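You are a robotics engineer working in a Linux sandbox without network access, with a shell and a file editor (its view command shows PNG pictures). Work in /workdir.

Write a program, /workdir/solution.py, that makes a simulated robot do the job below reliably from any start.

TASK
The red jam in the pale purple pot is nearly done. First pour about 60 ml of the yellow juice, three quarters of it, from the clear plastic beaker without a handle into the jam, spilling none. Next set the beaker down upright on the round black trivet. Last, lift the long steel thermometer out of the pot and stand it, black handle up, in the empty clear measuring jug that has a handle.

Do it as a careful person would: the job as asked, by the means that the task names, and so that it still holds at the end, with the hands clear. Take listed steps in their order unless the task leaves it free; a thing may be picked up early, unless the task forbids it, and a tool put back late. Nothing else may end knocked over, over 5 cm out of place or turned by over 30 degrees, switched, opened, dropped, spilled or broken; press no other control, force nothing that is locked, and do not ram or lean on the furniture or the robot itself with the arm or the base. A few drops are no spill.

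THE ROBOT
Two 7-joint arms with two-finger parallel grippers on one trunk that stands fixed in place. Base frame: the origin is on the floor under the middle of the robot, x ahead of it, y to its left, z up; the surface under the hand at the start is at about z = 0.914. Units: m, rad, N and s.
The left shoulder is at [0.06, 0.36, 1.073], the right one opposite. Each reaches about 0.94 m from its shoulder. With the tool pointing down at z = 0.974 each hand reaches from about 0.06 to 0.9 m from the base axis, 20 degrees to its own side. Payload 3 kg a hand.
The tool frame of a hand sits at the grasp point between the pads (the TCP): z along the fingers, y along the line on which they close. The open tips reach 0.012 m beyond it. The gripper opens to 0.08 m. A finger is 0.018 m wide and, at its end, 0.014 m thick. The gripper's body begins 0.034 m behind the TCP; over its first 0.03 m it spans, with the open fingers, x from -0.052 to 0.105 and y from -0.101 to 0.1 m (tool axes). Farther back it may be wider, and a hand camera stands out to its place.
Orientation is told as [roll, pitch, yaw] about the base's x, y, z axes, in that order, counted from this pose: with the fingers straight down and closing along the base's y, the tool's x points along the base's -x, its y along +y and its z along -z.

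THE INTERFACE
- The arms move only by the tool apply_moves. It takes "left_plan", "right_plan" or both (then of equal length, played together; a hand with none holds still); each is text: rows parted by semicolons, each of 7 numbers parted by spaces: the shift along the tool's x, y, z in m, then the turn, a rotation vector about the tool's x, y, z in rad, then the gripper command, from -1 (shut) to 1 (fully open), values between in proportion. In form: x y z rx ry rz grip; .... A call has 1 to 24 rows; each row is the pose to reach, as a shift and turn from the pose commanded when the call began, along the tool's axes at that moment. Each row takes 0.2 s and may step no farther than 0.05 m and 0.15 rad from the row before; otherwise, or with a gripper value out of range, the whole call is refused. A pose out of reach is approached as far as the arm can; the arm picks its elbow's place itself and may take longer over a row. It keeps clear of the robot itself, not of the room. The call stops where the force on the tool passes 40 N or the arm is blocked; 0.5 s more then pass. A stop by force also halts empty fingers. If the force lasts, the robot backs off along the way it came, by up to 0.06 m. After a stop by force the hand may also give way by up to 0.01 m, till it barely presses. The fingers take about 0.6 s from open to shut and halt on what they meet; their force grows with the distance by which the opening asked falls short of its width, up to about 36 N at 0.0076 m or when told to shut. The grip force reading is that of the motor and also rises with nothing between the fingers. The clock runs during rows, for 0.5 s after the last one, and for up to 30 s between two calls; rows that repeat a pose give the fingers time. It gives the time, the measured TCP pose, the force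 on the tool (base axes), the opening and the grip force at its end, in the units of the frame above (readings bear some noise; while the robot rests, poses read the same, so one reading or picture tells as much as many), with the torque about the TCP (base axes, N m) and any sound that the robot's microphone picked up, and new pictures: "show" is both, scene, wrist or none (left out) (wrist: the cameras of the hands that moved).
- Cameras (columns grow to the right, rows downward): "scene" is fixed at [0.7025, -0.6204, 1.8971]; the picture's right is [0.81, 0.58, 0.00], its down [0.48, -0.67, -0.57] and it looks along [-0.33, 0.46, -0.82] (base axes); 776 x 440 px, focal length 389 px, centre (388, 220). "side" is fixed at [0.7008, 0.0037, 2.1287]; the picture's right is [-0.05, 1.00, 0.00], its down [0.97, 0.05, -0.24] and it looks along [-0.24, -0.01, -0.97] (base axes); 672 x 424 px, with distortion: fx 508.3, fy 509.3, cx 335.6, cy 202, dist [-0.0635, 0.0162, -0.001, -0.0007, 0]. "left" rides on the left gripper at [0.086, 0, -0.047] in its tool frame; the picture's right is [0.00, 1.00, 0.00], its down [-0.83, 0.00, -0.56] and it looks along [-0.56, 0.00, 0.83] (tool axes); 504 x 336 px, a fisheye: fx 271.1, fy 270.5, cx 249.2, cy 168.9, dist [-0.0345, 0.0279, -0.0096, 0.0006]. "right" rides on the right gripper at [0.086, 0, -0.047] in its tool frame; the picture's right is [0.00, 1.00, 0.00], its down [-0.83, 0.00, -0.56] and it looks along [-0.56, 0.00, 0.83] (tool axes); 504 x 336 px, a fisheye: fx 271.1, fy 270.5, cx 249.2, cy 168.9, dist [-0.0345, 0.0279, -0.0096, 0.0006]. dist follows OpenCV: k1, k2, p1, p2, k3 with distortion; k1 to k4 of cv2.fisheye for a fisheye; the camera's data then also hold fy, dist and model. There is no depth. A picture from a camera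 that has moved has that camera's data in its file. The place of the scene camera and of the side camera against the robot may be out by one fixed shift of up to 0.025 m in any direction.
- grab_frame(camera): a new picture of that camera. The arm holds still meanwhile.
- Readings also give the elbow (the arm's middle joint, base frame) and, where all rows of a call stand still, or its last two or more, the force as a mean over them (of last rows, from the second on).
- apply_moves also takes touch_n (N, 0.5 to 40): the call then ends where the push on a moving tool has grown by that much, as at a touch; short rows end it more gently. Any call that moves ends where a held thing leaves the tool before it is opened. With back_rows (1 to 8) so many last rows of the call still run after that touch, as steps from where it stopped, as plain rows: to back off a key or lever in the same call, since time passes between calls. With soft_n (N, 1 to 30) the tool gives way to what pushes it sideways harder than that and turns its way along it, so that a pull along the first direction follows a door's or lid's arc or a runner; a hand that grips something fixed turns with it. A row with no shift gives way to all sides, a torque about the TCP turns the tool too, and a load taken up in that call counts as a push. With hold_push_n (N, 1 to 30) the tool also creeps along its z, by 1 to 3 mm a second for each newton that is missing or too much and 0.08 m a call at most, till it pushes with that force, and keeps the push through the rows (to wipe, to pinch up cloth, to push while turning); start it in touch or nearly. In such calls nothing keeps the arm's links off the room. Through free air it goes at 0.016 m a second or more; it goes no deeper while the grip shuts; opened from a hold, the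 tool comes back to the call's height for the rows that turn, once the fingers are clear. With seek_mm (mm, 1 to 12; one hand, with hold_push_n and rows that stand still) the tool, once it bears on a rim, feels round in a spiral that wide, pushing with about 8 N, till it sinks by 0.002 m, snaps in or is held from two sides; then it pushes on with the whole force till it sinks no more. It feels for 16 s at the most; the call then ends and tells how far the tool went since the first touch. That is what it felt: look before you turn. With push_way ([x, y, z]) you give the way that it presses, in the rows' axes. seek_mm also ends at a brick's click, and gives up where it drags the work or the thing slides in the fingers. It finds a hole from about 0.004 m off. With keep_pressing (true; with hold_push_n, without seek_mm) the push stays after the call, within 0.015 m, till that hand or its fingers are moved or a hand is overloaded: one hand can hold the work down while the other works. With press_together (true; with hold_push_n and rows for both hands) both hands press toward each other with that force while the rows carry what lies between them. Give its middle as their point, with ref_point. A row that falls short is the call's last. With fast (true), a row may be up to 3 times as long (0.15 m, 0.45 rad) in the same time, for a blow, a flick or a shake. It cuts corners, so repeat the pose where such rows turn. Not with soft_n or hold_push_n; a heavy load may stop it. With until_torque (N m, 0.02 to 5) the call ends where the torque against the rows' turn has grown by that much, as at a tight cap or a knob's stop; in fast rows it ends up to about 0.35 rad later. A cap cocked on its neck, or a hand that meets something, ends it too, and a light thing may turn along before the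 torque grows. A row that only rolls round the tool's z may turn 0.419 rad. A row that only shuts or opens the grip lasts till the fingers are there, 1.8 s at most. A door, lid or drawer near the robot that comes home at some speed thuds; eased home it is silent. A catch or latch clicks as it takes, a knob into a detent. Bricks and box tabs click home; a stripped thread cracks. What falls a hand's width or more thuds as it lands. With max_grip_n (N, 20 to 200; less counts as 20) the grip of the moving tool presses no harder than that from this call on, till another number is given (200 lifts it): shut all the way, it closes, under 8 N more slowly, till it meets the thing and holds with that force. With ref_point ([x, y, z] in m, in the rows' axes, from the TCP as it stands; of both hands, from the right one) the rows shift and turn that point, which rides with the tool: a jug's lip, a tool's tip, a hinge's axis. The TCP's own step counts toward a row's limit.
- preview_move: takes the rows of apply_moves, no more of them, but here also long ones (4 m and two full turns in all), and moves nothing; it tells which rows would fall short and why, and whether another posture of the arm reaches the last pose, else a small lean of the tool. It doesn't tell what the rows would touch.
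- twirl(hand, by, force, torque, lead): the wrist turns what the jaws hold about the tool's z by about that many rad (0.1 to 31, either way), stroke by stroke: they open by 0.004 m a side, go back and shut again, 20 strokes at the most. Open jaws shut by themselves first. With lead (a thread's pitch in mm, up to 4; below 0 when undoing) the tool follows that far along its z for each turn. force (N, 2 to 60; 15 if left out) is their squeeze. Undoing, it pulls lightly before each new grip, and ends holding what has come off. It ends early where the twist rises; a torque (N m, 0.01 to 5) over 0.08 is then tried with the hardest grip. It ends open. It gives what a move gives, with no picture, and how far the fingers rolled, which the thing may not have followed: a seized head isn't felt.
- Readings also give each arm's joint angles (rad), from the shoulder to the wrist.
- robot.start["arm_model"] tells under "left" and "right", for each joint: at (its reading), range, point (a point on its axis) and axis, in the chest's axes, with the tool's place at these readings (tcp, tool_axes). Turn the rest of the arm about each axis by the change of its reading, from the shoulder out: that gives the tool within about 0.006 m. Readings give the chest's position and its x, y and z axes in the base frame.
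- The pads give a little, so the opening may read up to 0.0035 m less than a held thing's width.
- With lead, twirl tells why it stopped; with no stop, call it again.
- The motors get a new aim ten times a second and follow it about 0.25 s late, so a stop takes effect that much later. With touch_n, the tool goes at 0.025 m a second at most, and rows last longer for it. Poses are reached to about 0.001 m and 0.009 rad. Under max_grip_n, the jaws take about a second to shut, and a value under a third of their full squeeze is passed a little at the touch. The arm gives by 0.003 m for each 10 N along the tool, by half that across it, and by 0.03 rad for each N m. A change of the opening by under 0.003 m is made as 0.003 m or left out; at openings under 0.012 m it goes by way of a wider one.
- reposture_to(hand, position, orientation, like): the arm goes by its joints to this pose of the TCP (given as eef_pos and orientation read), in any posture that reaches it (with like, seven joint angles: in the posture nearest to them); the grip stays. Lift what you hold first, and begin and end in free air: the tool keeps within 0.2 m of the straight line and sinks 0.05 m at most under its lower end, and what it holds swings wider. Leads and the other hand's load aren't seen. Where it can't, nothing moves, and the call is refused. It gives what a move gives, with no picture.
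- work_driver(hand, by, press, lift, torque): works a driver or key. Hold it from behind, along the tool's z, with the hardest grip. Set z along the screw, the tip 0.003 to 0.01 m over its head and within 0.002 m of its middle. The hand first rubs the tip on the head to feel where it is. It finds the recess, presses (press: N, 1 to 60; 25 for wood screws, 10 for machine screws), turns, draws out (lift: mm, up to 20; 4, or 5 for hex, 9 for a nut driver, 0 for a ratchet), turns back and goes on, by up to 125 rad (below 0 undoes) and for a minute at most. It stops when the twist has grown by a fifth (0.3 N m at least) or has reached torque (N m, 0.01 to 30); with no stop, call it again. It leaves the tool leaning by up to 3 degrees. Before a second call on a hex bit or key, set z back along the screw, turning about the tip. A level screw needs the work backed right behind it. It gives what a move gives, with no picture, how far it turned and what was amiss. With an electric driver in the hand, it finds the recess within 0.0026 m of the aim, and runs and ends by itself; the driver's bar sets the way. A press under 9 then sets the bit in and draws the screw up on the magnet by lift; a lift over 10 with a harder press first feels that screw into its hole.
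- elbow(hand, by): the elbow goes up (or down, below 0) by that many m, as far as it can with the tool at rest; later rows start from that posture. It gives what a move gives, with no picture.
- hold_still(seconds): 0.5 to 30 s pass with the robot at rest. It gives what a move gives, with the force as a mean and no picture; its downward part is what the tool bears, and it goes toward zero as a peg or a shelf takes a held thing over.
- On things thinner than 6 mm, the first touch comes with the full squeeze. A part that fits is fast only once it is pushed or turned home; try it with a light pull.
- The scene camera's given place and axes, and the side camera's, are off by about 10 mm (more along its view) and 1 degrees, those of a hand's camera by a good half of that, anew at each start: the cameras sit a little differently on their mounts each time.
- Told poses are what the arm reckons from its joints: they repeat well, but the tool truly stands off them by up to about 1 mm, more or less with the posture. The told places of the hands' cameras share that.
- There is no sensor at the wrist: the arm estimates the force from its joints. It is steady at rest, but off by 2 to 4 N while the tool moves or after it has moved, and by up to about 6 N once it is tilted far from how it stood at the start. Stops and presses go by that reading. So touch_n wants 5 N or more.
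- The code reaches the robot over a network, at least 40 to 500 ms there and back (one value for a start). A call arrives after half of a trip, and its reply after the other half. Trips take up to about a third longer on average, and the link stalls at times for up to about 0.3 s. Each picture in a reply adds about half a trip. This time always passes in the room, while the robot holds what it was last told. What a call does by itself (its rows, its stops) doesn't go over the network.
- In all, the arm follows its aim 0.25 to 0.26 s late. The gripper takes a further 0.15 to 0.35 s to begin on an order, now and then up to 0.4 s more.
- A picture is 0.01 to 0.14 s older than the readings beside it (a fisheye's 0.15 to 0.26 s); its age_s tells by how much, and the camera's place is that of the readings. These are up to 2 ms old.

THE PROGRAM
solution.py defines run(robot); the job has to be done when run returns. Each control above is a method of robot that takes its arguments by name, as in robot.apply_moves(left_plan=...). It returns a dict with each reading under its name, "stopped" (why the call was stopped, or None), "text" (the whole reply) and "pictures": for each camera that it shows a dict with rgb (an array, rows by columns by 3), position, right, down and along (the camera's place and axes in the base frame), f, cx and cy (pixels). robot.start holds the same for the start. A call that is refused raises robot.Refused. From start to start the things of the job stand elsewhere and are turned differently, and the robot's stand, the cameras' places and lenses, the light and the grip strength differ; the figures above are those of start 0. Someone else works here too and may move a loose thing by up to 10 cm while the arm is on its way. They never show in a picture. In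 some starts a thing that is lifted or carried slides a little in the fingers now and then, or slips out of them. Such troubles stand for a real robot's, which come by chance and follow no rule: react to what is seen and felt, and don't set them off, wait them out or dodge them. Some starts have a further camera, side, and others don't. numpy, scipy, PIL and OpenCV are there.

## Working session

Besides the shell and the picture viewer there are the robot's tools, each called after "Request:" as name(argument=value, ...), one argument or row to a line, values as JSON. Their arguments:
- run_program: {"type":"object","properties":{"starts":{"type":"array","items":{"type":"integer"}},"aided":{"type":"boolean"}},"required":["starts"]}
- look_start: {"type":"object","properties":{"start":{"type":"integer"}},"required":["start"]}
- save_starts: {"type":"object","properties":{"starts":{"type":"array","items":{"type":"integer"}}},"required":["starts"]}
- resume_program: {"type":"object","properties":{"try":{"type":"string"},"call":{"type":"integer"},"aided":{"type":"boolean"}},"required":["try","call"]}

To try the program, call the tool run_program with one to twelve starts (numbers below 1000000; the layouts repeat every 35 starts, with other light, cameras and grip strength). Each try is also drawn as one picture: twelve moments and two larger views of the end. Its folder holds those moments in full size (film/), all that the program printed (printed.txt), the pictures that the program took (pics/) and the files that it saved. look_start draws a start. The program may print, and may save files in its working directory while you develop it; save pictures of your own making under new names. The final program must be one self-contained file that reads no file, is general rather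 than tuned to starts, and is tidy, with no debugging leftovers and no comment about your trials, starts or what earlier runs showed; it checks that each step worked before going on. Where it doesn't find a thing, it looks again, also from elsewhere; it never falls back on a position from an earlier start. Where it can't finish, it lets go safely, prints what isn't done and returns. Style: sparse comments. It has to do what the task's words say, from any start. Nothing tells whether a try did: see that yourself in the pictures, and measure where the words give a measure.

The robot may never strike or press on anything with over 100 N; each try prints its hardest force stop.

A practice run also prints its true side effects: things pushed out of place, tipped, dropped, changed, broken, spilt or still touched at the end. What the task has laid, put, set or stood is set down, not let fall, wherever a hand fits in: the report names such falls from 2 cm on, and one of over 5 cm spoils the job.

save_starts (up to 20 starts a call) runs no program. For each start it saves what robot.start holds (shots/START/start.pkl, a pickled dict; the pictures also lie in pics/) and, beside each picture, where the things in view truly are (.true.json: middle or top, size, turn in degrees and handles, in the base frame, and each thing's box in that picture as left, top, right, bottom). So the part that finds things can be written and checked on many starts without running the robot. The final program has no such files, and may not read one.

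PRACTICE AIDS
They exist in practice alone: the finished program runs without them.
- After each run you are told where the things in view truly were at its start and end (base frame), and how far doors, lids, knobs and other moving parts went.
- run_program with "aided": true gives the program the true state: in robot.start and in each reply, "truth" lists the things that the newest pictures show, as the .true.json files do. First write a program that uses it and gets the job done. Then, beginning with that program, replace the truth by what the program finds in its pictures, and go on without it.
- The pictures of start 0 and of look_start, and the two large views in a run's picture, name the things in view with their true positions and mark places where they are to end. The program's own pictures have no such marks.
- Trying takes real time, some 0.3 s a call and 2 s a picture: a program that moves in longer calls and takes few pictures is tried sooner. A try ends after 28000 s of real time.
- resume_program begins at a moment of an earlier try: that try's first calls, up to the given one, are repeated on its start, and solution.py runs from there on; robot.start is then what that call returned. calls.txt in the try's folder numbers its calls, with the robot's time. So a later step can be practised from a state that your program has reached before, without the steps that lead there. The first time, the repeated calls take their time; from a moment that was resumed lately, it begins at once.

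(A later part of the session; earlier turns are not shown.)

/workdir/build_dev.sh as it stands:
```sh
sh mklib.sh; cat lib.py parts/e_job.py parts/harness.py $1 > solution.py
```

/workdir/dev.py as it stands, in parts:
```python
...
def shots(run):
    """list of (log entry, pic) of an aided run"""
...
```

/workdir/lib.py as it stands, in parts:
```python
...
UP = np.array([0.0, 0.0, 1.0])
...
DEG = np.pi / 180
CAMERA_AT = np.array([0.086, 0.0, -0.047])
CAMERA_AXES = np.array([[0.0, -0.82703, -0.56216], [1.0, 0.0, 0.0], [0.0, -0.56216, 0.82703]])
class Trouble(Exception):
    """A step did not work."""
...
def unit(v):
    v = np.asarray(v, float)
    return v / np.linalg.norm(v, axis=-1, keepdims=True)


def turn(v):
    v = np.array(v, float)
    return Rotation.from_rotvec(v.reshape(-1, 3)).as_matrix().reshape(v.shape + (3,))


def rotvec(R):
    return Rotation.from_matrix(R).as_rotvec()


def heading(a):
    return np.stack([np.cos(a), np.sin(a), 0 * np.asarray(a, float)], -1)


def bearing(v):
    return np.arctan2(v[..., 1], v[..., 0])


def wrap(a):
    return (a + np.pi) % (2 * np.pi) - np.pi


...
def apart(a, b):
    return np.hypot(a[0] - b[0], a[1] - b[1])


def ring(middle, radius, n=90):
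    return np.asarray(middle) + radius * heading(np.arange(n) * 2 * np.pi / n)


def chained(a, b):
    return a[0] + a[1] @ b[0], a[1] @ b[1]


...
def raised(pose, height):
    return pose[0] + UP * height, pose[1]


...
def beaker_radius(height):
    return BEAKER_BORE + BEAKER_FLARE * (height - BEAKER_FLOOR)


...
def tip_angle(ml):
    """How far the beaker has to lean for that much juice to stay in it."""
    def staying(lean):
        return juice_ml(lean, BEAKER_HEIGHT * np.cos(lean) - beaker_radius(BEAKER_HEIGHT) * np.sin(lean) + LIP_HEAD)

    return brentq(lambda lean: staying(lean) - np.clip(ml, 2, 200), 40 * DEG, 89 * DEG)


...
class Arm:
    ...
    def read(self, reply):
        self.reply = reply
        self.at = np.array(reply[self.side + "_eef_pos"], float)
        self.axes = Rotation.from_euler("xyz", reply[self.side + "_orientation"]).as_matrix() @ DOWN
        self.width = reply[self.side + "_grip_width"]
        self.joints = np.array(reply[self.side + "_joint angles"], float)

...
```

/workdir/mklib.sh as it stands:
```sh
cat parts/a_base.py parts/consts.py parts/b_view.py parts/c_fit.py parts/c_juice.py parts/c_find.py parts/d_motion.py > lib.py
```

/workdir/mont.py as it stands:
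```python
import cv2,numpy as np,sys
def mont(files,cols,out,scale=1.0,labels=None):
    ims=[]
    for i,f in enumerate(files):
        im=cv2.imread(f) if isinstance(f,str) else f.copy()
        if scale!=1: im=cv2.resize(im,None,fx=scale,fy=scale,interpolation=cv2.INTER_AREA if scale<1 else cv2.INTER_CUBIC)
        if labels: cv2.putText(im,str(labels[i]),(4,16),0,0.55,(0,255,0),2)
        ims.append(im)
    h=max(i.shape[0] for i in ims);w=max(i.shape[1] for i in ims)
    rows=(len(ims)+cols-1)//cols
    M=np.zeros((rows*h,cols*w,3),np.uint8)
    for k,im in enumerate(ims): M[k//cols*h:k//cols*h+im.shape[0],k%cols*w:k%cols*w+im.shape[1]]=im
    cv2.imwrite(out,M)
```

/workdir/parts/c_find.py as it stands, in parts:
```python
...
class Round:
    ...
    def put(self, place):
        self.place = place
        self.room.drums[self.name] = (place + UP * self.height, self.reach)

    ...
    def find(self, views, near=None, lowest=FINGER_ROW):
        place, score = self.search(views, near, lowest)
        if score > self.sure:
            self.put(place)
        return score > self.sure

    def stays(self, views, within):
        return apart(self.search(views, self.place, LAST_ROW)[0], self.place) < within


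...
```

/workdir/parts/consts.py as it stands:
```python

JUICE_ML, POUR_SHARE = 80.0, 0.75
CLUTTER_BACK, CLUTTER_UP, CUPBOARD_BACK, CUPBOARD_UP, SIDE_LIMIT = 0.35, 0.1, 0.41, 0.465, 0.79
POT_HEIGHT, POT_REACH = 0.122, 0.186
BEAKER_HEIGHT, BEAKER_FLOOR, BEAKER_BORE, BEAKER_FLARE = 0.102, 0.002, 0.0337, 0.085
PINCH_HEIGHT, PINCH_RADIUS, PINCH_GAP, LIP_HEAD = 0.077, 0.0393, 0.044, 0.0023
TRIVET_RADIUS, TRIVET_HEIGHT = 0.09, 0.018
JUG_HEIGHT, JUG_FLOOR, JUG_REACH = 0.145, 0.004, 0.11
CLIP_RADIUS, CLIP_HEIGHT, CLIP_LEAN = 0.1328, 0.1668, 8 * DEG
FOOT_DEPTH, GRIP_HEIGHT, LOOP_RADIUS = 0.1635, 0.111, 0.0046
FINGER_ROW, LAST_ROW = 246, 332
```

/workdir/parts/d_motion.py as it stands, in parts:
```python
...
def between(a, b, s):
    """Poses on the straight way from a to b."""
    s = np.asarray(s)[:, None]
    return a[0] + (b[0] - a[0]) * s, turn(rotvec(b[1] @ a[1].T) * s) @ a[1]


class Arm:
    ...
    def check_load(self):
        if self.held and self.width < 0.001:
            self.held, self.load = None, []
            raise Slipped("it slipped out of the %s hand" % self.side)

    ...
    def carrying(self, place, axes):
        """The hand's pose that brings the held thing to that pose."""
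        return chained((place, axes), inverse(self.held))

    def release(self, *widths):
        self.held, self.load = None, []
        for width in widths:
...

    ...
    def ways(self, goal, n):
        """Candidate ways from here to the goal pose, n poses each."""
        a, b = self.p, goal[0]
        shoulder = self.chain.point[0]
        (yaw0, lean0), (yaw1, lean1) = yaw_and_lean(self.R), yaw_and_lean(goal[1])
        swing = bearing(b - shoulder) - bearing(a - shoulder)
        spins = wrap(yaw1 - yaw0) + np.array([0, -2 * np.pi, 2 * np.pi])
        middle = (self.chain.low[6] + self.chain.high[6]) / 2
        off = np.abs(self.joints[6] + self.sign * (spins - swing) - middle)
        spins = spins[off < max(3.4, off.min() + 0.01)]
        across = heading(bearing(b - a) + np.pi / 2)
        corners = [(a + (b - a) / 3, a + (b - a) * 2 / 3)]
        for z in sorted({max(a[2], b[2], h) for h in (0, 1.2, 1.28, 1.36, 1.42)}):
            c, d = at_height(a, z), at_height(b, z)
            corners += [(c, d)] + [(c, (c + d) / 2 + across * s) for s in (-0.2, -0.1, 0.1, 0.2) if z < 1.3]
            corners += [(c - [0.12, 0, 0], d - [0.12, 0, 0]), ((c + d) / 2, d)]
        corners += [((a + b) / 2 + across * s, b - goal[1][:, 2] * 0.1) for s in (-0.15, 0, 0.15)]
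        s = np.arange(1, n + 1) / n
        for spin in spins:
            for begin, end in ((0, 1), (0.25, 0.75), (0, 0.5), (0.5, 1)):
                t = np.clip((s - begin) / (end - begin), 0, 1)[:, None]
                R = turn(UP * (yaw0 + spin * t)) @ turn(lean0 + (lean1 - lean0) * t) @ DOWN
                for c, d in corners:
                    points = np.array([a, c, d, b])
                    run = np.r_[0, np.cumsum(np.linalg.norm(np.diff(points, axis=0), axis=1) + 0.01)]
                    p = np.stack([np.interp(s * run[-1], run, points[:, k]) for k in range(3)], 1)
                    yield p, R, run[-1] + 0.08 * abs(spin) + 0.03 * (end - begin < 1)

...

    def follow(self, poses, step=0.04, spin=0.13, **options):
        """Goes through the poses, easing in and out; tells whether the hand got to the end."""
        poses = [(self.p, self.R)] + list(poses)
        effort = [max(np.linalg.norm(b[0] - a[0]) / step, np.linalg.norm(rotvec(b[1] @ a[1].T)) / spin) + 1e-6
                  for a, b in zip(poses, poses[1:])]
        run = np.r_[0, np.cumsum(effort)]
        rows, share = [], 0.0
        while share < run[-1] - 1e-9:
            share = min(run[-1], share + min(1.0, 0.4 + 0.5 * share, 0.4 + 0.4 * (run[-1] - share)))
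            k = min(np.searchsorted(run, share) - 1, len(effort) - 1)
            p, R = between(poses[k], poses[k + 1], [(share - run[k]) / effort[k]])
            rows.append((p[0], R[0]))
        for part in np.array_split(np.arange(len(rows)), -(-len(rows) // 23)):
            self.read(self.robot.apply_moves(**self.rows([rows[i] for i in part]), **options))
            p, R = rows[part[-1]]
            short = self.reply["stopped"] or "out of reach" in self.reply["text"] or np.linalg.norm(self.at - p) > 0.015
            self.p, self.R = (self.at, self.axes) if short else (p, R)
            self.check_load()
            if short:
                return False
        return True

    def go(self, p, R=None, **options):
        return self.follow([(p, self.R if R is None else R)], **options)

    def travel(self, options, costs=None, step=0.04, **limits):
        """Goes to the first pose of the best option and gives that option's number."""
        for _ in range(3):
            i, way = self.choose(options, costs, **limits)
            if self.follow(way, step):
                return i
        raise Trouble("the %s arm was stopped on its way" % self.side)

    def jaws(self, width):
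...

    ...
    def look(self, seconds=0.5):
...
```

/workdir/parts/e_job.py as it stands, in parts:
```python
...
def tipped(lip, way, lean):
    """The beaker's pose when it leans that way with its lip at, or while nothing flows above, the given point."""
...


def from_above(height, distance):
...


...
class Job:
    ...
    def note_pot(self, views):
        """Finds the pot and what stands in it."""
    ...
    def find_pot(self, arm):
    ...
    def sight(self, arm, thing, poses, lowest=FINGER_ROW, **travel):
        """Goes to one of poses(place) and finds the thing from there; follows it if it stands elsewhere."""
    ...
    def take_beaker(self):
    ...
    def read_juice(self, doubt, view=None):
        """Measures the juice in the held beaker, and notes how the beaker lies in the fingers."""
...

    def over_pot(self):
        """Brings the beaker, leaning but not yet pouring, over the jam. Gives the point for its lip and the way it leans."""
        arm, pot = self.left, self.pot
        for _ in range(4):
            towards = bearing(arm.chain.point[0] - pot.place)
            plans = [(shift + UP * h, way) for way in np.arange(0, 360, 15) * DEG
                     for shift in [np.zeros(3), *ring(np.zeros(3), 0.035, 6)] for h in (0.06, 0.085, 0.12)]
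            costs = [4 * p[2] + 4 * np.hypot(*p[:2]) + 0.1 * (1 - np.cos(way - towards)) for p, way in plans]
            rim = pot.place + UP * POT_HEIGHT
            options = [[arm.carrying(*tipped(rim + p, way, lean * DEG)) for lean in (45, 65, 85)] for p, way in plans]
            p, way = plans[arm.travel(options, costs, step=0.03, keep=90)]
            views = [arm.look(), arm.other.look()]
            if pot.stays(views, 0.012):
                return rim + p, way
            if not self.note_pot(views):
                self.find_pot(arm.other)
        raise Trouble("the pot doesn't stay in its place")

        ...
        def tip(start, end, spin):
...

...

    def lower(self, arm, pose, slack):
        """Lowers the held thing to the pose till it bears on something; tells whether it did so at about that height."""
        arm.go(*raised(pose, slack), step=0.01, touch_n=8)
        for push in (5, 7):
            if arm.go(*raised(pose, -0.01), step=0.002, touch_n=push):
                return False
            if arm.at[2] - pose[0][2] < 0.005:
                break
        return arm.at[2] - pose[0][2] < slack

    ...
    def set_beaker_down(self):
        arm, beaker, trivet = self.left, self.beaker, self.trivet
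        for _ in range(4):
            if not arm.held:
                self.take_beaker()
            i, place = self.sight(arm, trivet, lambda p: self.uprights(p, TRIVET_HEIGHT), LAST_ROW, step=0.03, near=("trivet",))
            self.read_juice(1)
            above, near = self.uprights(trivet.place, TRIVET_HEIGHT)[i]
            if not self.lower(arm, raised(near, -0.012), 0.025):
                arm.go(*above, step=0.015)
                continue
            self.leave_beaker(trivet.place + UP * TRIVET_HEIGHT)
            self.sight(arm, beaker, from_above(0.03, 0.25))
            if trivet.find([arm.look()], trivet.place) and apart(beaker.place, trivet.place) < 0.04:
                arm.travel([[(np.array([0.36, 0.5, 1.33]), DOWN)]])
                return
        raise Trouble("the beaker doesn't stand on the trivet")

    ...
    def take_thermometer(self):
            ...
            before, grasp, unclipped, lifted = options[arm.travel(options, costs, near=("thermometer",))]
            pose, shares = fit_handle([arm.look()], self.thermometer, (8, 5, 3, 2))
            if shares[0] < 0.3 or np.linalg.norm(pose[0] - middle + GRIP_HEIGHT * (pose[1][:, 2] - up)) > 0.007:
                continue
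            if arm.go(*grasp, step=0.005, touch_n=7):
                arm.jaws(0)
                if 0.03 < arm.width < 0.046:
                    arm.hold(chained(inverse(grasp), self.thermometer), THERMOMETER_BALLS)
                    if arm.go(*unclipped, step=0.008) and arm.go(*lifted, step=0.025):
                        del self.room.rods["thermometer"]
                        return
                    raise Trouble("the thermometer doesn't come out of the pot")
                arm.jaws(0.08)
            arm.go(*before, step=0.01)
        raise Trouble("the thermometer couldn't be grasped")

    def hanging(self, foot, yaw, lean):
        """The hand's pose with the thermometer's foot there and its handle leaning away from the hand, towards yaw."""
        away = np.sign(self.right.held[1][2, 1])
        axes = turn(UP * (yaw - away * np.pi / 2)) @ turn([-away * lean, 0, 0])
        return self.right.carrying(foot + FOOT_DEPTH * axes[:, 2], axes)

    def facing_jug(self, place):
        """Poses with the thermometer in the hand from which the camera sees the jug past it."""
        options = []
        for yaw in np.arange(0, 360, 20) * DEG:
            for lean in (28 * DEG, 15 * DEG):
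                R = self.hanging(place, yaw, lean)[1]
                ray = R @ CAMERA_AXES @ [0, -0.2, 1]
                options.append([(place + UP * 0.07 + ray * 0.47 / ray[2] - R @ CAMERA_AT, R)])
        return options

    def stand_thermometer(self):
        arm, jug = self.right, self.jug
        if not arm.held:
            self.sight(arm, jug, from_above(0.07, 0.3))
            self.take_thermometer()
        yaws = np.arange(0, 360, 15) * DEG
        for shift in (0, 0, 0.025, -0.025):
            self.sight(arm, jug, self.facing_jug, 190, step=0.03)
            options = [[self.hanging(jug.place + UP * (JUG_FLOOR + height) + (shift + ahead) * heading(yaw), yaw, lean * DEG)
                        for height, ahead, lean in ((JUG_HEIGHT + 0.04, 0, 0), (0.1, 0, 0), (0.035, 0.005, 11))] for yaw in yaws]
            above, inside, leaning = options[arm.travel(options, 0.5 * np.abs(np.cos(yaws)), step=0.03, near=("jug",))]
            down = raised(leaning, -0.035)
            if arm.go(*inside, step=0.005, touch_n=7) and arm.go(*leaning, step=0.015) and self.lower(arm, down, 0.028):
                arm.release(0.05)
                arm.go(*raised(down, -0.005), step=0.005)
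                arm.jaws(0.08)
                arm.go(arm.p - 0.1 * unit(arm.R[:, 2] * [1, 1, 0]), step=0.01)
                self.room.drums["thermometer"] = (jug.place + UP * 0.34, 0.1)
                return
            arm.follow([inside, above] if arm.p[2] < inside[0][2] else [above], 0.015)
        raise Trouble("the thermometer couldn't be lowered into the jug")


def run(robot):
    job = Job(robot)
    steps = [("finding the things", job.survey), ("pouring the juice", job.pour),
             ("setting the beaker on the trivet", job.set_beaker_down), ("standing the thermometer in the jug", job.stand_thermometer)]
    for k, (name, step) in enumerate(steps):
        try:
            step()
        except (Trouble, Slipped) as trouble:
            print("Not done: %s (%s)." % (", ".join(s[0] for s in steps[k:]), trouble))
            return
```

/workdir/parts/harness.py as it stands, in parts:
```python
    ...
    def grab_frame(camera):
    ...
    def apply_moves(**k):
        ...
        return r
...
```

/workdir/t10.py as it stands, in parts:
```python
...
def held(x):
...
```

View /workdir/v/a.png

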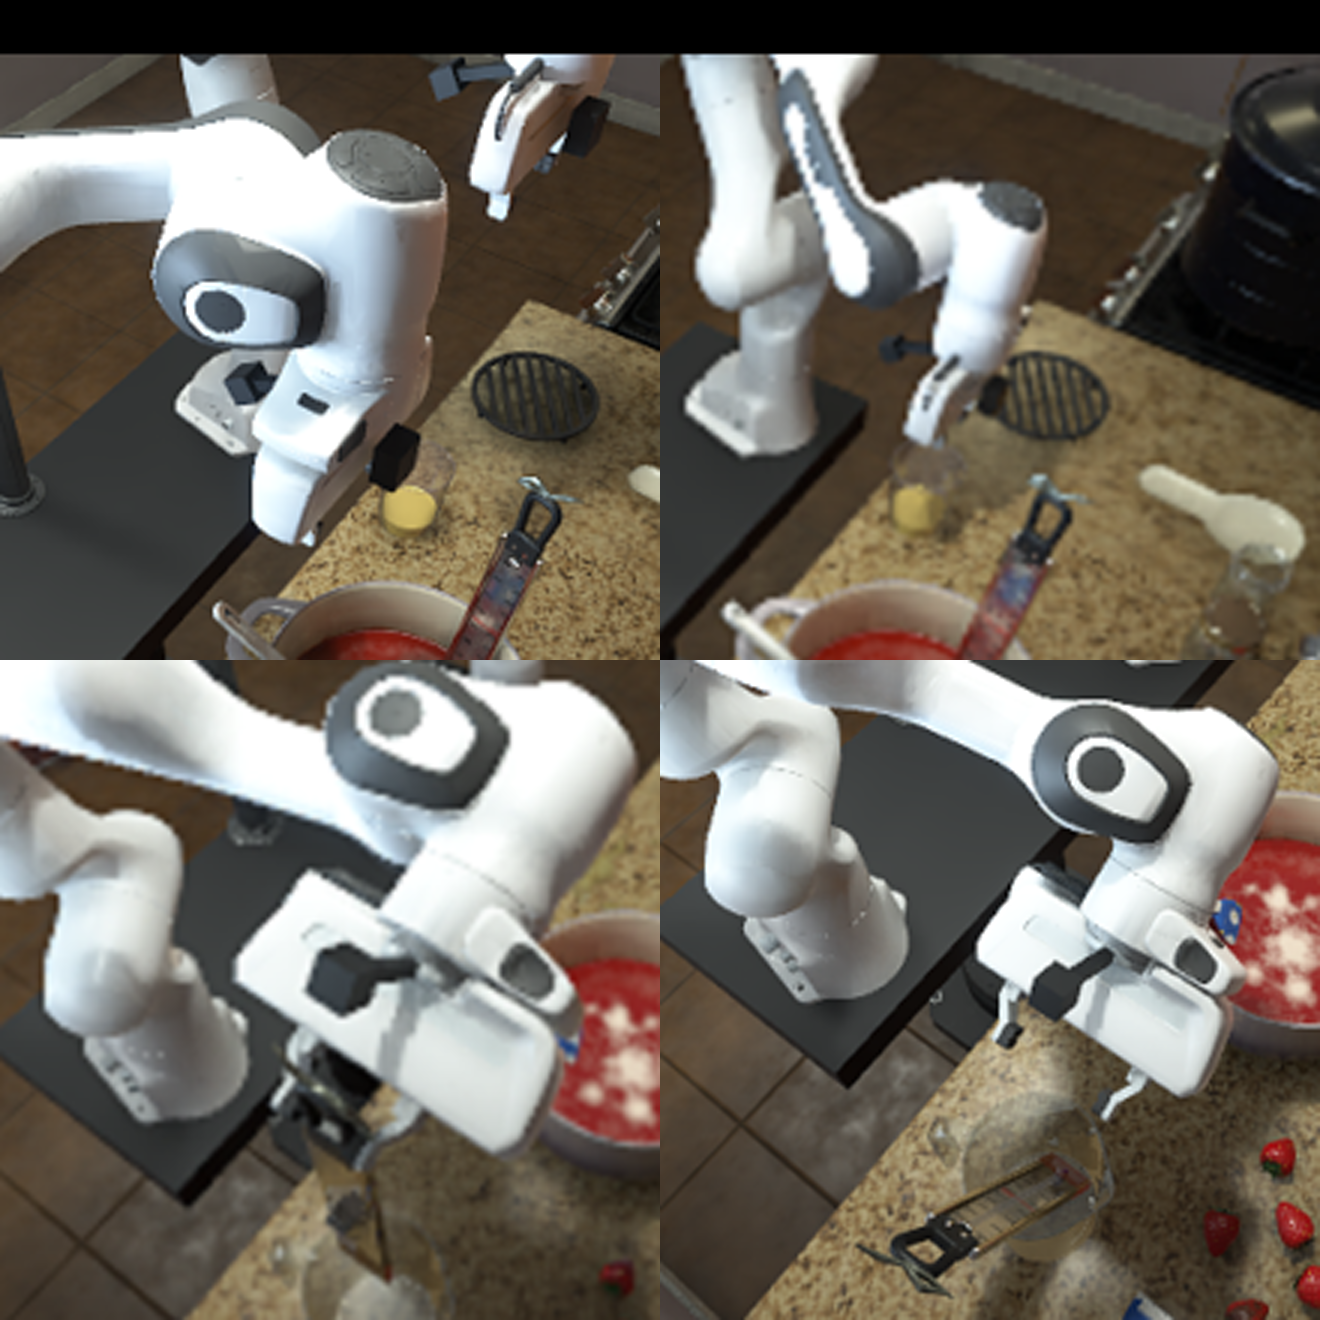

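```bash
cd /workdir && cat > t31.py <<'E'
import dev,glob,os,numpy as np,types
S=types.ModuleType('S'); exec(open('lib.py').read()+open('parts/e_job.py').read(),S.__dict__)
for r in sorted(glob.glob('runs/01[345]_*')):
    try: L=dev.shots(os.path.basename(r))
    except Exception: continue
    seq=[]
    for e in L:
        s=e['truth'].get('dotted spatula')
        if not s: continue
        k=(tuple(s['centre']),s['tilt'],s['yaw'])
        if not seq or k!=seq[-1][1]: seq.append((round(e['t']),k))
    e=[e for e in L if e['tag']=='pour/over_pot'][0]
    pot=np.array(e['truth']['jam pot']['centre']); pot[2]=S.TOP
    foot,ax=S.chained((e['p'],e['R']),[np.array(h) for h in e['held']])
    way=S.bearing(ax[:,2]); lip=foot+ax@[-S.beaker_radius(.102),0,.102]
    c=np.array(seq[0][1][0]); b=S.bearing(c-pot); Rz=S.turn(-S.UP*b)
    print(r[5:],'t',round(e['t']),'lip in spatula frame',np.round(Rz@(lip-pot),3),'way',round(S.wrap(way-b)/S.DEG),[(t,np.round((np.array(k[0])-c)*1000).astype(int).tolist(),k[1]) for t,k in seq][:6])
E
python t31.py
```

```text
013_start116 t 69 lip in spatula frame [-0.024  0.025  0.239] way 150 [(6, [0, 0, 0], 40), (69, [-1, 0, 0], 41)]
013_start140 t 68 lip in spatula frame [0.028 0.022 0.239] way -5 [(7, [0, 0, 0], 40), (89, [0, 0, 0], 41)]
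013_start141 t 77 lip in spatula frame [ 0.035 -0.005  0.215] way 80 [(7, [0, 0, 0], 40), (77, [0, 0, 0], 41), (100, [1, 0, 0], 41)]
014_start142 t 66 lip in spatula frame [0.026 0.022 0.24 ] way 11 [(7, [0, 0, 0], 40), (66, [0, 0, 0], 41)]
014_start143 t 78 lip in spatula frame [ 0.003 -0.     0.24 ] way 115 [(8, [0, 0, 0], 40), (98, [0, 0, 0], 41)]
014_start144 t 74 lip in spatula frame [0.002 0.002 0.24 ] way 153 [(7, [0, 0, 0], 40), (93, [0, 0, 0], 41)]
014_start145 t 80 lip in spatula frame [0.025 0.025 0.239] way 1 [(8, [0, 0, 0], 40), (80, [0, 1, 0], 41), (101, [0, 0, 0], 41)]
015_start0 t 63 lip in spatula frame [0.027 0.022 0.24 ] way -5 [(6, [0, 0, 0], 40), (85, [0, 0, 0], 41), (156, [1, 0, 0], 41)]
015_start140 t 67 lip in spatula frame [0.028 0.022 0.24 ] way -5 [(7, [0, 0, 0], 40), (85, [0, 0, 0], 41), (184, [1, 0, 0], 41)]
015_start141 t 75 lip in spatula frame [ 0.035 -0.005  0.214] way 81 [(7, [0, 0, 0], 40), (75, [0, 0, 0], 41), (95, [1, 0, 0], 41)]
015_start146 t 84 lip in spatula frame [ 0.001 -0.001  0.215] way 101 [(9, [0, 0, 0], 40), (106, [0, 0, 0], 41)]
015_start147 t 75 lip in spatula frame [-0.     0.001  0.24 ] way 130 [(8, [0, 0, 0], 40), (95, [0, 0, 0], 41)]
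015_start148 t 78 lip in spatula frame [-0.001  0.001  0.24 ] way 148 [(8, [0, 0, 0], 40), (98, [0, 0, 0], 41)]
015_start149 t 69 lip in spatula frame [0.029 0.021 0.24 ] way 6 [(7, [0, 0, 0], 40), (69, [0, 0, 0], 41), (87, [125, -26, -18], 52), (128, [125, -25, -18], 52)]
015_start150 t 76 lip in spatula frame [-0.001  0.001  0.24 ] way 144 [(8, [0, 0, 0], 40), (97, [0, 0, 0], 41)]
```

```bash
cd /workdir && cat > parts/hook_spat.py <<'E'


def HOOK(G, J, T):
    follow, rest = Arm.follow, Arm.rest
    def peek(self, what):
        if "pour" in [f.name for f in traceback.extract_stack()] and "over_pot" not in [f.name for f in traceback.extract_stack()] and self.held and J["job"].start:
            self.robot.grab_frame(camera="scene")
            s = T["dotted spatula"]; print(what, round(self.reply["t"], 1), np.round(self.at, 3), np.round(self.joints, 2), s["centre"], s["tilt"])
    def follow_(self, *a, **k):
        r = follow(self, *a, **k); peek(self, "follow"); return r
    def rest_(self, s):
        rest(self, s); peek(self, "rest")
    Arm.follow, Arm.rest = follow_, rest_
    def stop(self): raise Trouble("enough")
    Job.set_beaker_down = stop
E
sh build_dev.sh parts/hook_spat.py
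```

```text
(no output)
```

Request:
run_program(
  starts=[149],
  aided=true,
)

```text
start 149: the program ran to its end; ended at 90 s after 69 calls; force stops 0; side effects: beaker tipped; spilled 2 ml, and the words allow no drop; beaker is still touched; picture: runs/018_start149/film.png
truly, at the start (base frame, m): measuring beaker middle [0.333, 0.227, 0.965], turned -11.0 degrees; jam pot middle [0.497, -0.023, 0.975], turned 7.0 degrees; trivet top [0.418, 0.457, 0.932], turned -100.0 degrees; jam thermometer middle [0.525, 0.113, 1.08], turned -13.0 degrees; measuring jug top [0.402, -0.544, 0.918], turned -175.0 degrees; thermometer clip middle [0.529, 0.113, 1.024], turned to -7.7 degrees (shut -19.0, open 25.0); jar lid middle [0.745, 0.23, 0.994], turned -80.0 degrees; capped canning jar middle [0.745, 0.23, 0.956], turned -80.0 degrees; open canning jar middle [0.745, 0.33, 0.956], turned -60.0 degrees; dotted spatula middle [0.399, -0.066, 1.015], turned 114.0 degrees; dial middle [0.755, 0.115, 0.962], turned to 0.0 degrees (shut 0.0, open 355.0); kitchen timer middle [0.755, 0.115, 0.931], turned -100.0 degrees; spoon rest middle [0.675, 0.45, 0.928], turned -6.0 degrees; ladle middle [0.845, 0.39, 0.958], turned -87.0 degrees; trivet middle [0.418, 0.457, 0.923], turned -100.0 degrees
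truly, at the end (base frame, m): measuring beaker middle [0.537, -0.02, 1.144], turned -22.0 degrees; jam pot middle [0.497, -0.023, 0.975], turned 7.0 degrees; trivet top [0.418, 0.457, 0.932], turned -100.0 degrees; jam thermometer middle [0.526, 0.113, 1.08], turned -13.0 degrees; measuring jug top [0.402, -0.544, 0.918], turned -175.0 degrees; dotted spatula middle [0.399, -0.066, 1.015], turned 115.0 degrees; measuring jug middle [0.387, -0.545, 0.986], turned -175.0 degrees; dial middle [0.755, 0.115, 0.962], turned to 0.0 degrees (shut 0.0, open 355.0); kitchen timer middle [0.755, 0.115, 0.931], turned -100.0 degrees; strawberry middle [0.61, -0.27, 0.929], turned -90.0 degrees; jar lid middle [0.745, 0.23, 0.994], turned -80.0 degrees; strawberry middle [0.69, -0.286, 0.927], turned 46.0 degrees; capped canning jar middle [0.745, 0.23, 0.956], turned -80.0 degrees; sugar bowl middle [0.865, -0.06, 0.952], turned -90.0 degrees; strawberry middle [0.65, -0.32, 0.93], turned -23.0 degrees; strawberry middle [0.6, -0.365, 0.929], turned 111.0 degrees
truly, parts that move: thermometer clip turns from -19 (shut) to 25 (open) degrees: -7.7 at the start, -7.7 to -7.7 on the way, -7.7 at the end; dial turns from 0 (shut) to 355 (open) degrees: 0 at the start, 0 to 0 on the way, 0 at the end
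p0.61(0); b0.37(2); t0.70(1); j0.40(1); p0.62(0); clip 76 2.2; b0.35(1); b0.34(3); b0.21(1); w3.0 t59
; SLID [ 0 -1  6]; p0.25(2); ml 77.5 0.79 z4 s-2; follow 75.0 [ 0.524 -0.028  1.188] [ 0.45  0.09  0.55  1.88 -1.16  1.4   0.33] [0.399, -0.066, 1.015] 41
SLID [  0 -32   1]; follow 79.4 [ 0.51  -0.037  1.199] [ 0.52  0.12  0.56  1.92 -1.37  1.55  0.44] [0.399, -0.066, 1.015] 41
rest 82.7 [ 0.51  -0.037  1.199] [ 0.52  0.12  0.56  1.92 -1.37  1.55  0.44] [0.399, -0.066, 1.015] 41
SLID [ 0 47  4]; follow 85.6 [ 0.537 -0.02   1.195] [ 0.4   0.07  0.52  1.81 -0.9   1.31  0.15] [0.399, -0.066, 1.015] 41
rest 87.4 [ 0.537 -0.021  1.195] [ 0.4   0.07  0.52  1.81 -0.9   1.31  0.15] [0.399, -0.066, 1.015] 41
ml 18.9 0.76 z3 s-2; poured 58.6 t87
; Not done: setting the beaker on the trivet, standing the thermometer in the jug (enough).
lean 8; end t 90
```

```bash
cd /workdir && python - <<'E'
import re
def sub(f,a,b):
    s=open(f).read(); assert s.count(a)==1,(f,a,s.count(a)); open(f,'w').write(s.replace(a,b))
f='parts/d_motion.py'
s=open(f).read()
a=s.index('    def follow(self'); b=s.index('    def go(self')
s=s[:a]+'''    def follow(self, poses, step=None, spin=None, **options):
        """Goes through the poses, more gently with a load, easing in and out; tells whether the hand got to the end."""
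        pace = (0.024, 0.09, 4) if self.held else (0.04, 0.13, 2)
        poses = [(self.p, self.R)] + list(poses)
        effort = [max(np.linalg.norm(b[0] - a[0]) / (step or pace[0]), np.linalg.norm(rotvec(b[1] @ a[1].T)) / (spin or pace[1])) + 1e-6
                  for a, b in zip(poses, poses[1:])]
        run = np.r_[0, np.cumsum(effort)]
        speeds = [np.minimum(np.minimum(np.arange(n) + 1, n - np.arange(n)) / pace[2], 1) for n in range(1, 25)]
        calls = int(run[-1] / speeds[-1].sum()) + 1
        shares = np.cumsum(np.tile(next(s for s in speeds if calls * s.sum() > run[-1]), calls))
        for part in (shares * run[-1] / shares[-1]).reshape(calls, -1):
            legs = np.minimum(np.searchsorted(run, part) - 1, len(effort) - 1)
            rows = [between(poses[k], poses[k + 1], (share - run[k]) / effort[k]) for k, share in zip(legs, part)]
            self.read(self.robot.apply_moves(**self.rows(rows), **options))
            short = self.reply["stopped"] or "out of reach" in self.reply["text"] or np.linalg.norm(self.at - rows[-1][0]) > 0.015
            self.p, self.R = (self.at, self.axes) if short else rows[-1]
            self.check_load()
            if short:
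                return False
        return True

'''+s[b:]
open(f,'w').write(s)
sub(f,'''    s = np.asarray(s)[:, None]
    return a[0]''','''    s = np.asarray(s)[..., None]
    return a[0]''')
sub(f,'''costs=None, step=0.04, **limits):''','''costs=None, **limits):''')
sub(f,'''self.follow(way, step):''','''self.follow(way):''')
sub(f,'''        for spin in spins:
            for begin''','''        lines = []
        for c, d in corners:
            points = np.array([a, c, d, b])
            run = np.r_[0, np.cumsum(np.linalg.norm(np.diff(points, axis=0), axis=1) + 0.01)]
            p = np.stack([np.interp(np.r_[0, s] * run[-1], run, points[:, k]) for k in range(3)], 1)
            for _ in range(4 if self.held else 1):
                p[1:-1] = (p[:-2] + 2 * p[1:-1] + p[2:]) / 4
            lines.append((p[1:], run[-1]))
        for spin in spins:
            for begin''')
sub(f,'''                for c, d in corners:
                    points = np.array([a, c, d, b])
                    run = np.r_[0, np.cumsum(np.linalg.norm(np.diff(points, axis=0), axis=1) + 0.01)]
                    p = np.stack([np.interp(s * run[-1], run, points[:, k]) for k in range(3)], 1)
                    yield p, R, run[-1] + 0.08''','''                for p, length in lines:
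                    yield p, R, length + 0.08''')
f='parts/c_find.py'
sub(f,'''        if score > self.sure:
            self.put(place)
        return score > self.sure
''','''        seen = score > self.sure * (0.6 if apart(place, self.place) < 0.008 else 1)
        if seen:
            self.put(place)
        return seen
''')
f='parts/e_job.py'
s=open(f).read()
a=s.index('    def over_pot(self'); b=s.index('    def lower(self')
s=s[:a]+'''    def tip(self, spout, start, end, spin=0.06):
        arm = self.left
        if not arm.follow([arm.carrying(*tipped(*spout, lean)) for lean in np.linspace(start, end, 7)], spin=spin):
            raise Trouble("the beaker couldn't be tipped")

    def over_pot(self):
        """Brings the beaker over the jam and leans it, not yet pouring. Gives the point for its lip and the way it leans."""
        arm, pot = self.left, self.pot
        for _ in range(4):
            towards = bearing(arm.chain.point[0] - pot.place)
            spatula = np.linspace(0.025, 0.12, 10)[:, None] * heading(bearing(self.room.rods["spatula"][0] - pot.place))
            plans = [(shift + UP * h, way) for way in np.arange(0, 360, 15) * DEG
                     for shift in [np.zeros(3), *ring(np.zeros(3), 0.035, 8)] for h in (0.06, 0.085, 0.12)]
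            costs = [4 * p[2] + 4 * np.hypot(*p[:2]) + 0.1 * (1 - np.cos(way - towards))
                     + 15 * max(0.045 - apart(p + 0.02 * heading(way), spatula.T).min(), 0) for p, way in plans]
            spouts = [(pot.place + UP * POT_HEIGHT + p, way) for p, way in plans]
            options = [[arm.carrying(*tipped(*spout, lean)) for lean in (CARRY_LEAN, READ_LEAN, 65 * DEG, 85 * DEG)] for spout in spouts]
            spout = spouts[arm.travel(options, costs, keep=90)]
            self.tip(spout, CARRY_LEAN, READ_LEAN)
            views = [arm.look(), arm.other.look()]
            if pot.stays(views, 0.012):
                return spout
            self.tip(spout, READ_LEAN, CARRY_LEAN)
            if not self.note_pot(views):
                self.find_pot(arm.other)
        raise Trouble("the pot doesn't stay in its place")

    def pour(self):
        if not self.left.held:
            self.take_beaker()
        spout = self.over_pot()
        self.read_juice(20)
        if self.start is None:
            self.start = self.juice
        keep = self.start * (1 - POUR_SHARE)
        lean, bias, spare = READ_LEAN, 0.0, 1
        for _ in range(5):
            if self.juice < keep + 3:
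                break
            first, last = tip_angle(self.juice) + bias - 3 * DEG, tip_angle(keep + spare) + bias
            self.tip(spout, lean, first)
            self.tip(spout, first, last, 0.015)
            self.juice, lean = keep + spare, 52 * DEG
            self.left.rest(2.5)
            self.tip(spout, last, lean)
            self.read_juice(20)
            bias, spare = np.clip(last - tip_angle(self.juice), -5 * DEG, 5 * DEG), 0
        self.tip(spout, lean, CARRY_LEAN)
        if abs(self.juice - keep) > 8:
            raise Trouble("%.0f ml were poured" % (self.start - self.juice))

'''+s[b:]
a=s.index('    def hanging(self'); b=s.index('def run(robot)')
s=s[:a]+'''    def hanging(self, foot, yaw, lean):
        """The hand's pose with the thermometer's foot there, its face towards yaw and its handle leaning that way."""
        axes = turn(UP * (yaw + np.pi / 2)) @ turn([lean, 0, 0])
        return self.right.carrying(foot + FOOT_DEPTH * axes[:, 2], axes)

    def facing_jug(self, place):
        """Poses with the thermometer in the hand from which the camera sees the jug past it."""
        options = []
        for yaw in np.arange(0, 360, 15) * DEG:
            for height in (0.44, 0.49):
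                R = self.hanging(place, yaw, -15 * DEG * np.sign(self.right.held[1][2, 1]))[1]
                ray = R @ CAMERA_AXES @ [0, -0.15, 1]
                options.append([(place + UP * 0.07 + ray * height / ray[2] - R @ CAMERA_AT, R)])
        return options

    def stand_thermometer(self):
        arm, jug = self.right, self.jug
        if not arm.held:
            self.sight(arm, jug, from_above(0.07, 0.3))
            self.take_thermometer()
        yaws = np.arange(0, 360, 15) * DEG
        for shift in (0, 0, 0.025, -0.025):
            self.sight(arm, jug, self.facing_jug, 200)
            options = [[self.hanging(jug.place + UP * (JUG_FLOOR + height) + (shift + ahead) * heading(yaw), yaw, lean * DEG)
                        for height, ahead, lean in ((JUG_HEIGHT + 0.04, 0, 0), (0.1, 0, 0), (0.035, 0.021, 8.5))] for yaw in yaws]
            above, inside, leaning = options[arm.travel(options, 0.5 * np.abs(np.cos(yaws)), near=("jug",))]
            down = raised(leaning, -0.035)
            if arm.go(*inside, step=0.005, touch_n=7) and arm.go(*leaning, step=0.015) and self.lower(arm, down, 0.028):
                arm.release(0.05)
                arm.go(*raised(down, -0.012), step=0.005)
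                arm.jaws(0.08)
                arm.go(arm.p - 0.12 * unit(arm.R[:, 2] * [1, 1, 0]), step=0.01)
                self.room.drums["thermometer"] = (jug.place + UP * 0.34, 0.1)
                return
            arm.follow([inside, above] if arm.p[2] < inside[0][2] else [above], 0.015)
        raise Trouble("the thermometer couldn't be lowered into the jug")


'''+s[b:]
s=s.replace(', LAST_ROW, step=0.03, near',', LAST_ROW, near')
s=s.replace('arm.go(*lifted, step=0.025)','arm.go(*lifted)')
open(f,'w').write(s)
sub('parts/consts.py','FINGER_ROW, LAST','CARRY_LEAN, READ_LEAN = 10 * DEG, 45 * DEG\nFINGER_ROW, LAST')
E
grep -n "step=0.03" parts/e_job.py; sh build_dev.sh; python -c "
import numpy as np, solution as S
# hanging: face(-n) towards yaw, handle leaning that way
axes=S.turn(S.UP*(0+np.pi/2))@S.turn([.1,0,0]); print(axes.round(2))"
```

```text
[[ 0.  -1.   0.1]
 [ 1.   0.  -0. ]
 [ 0.   0.1  1. ]]
```

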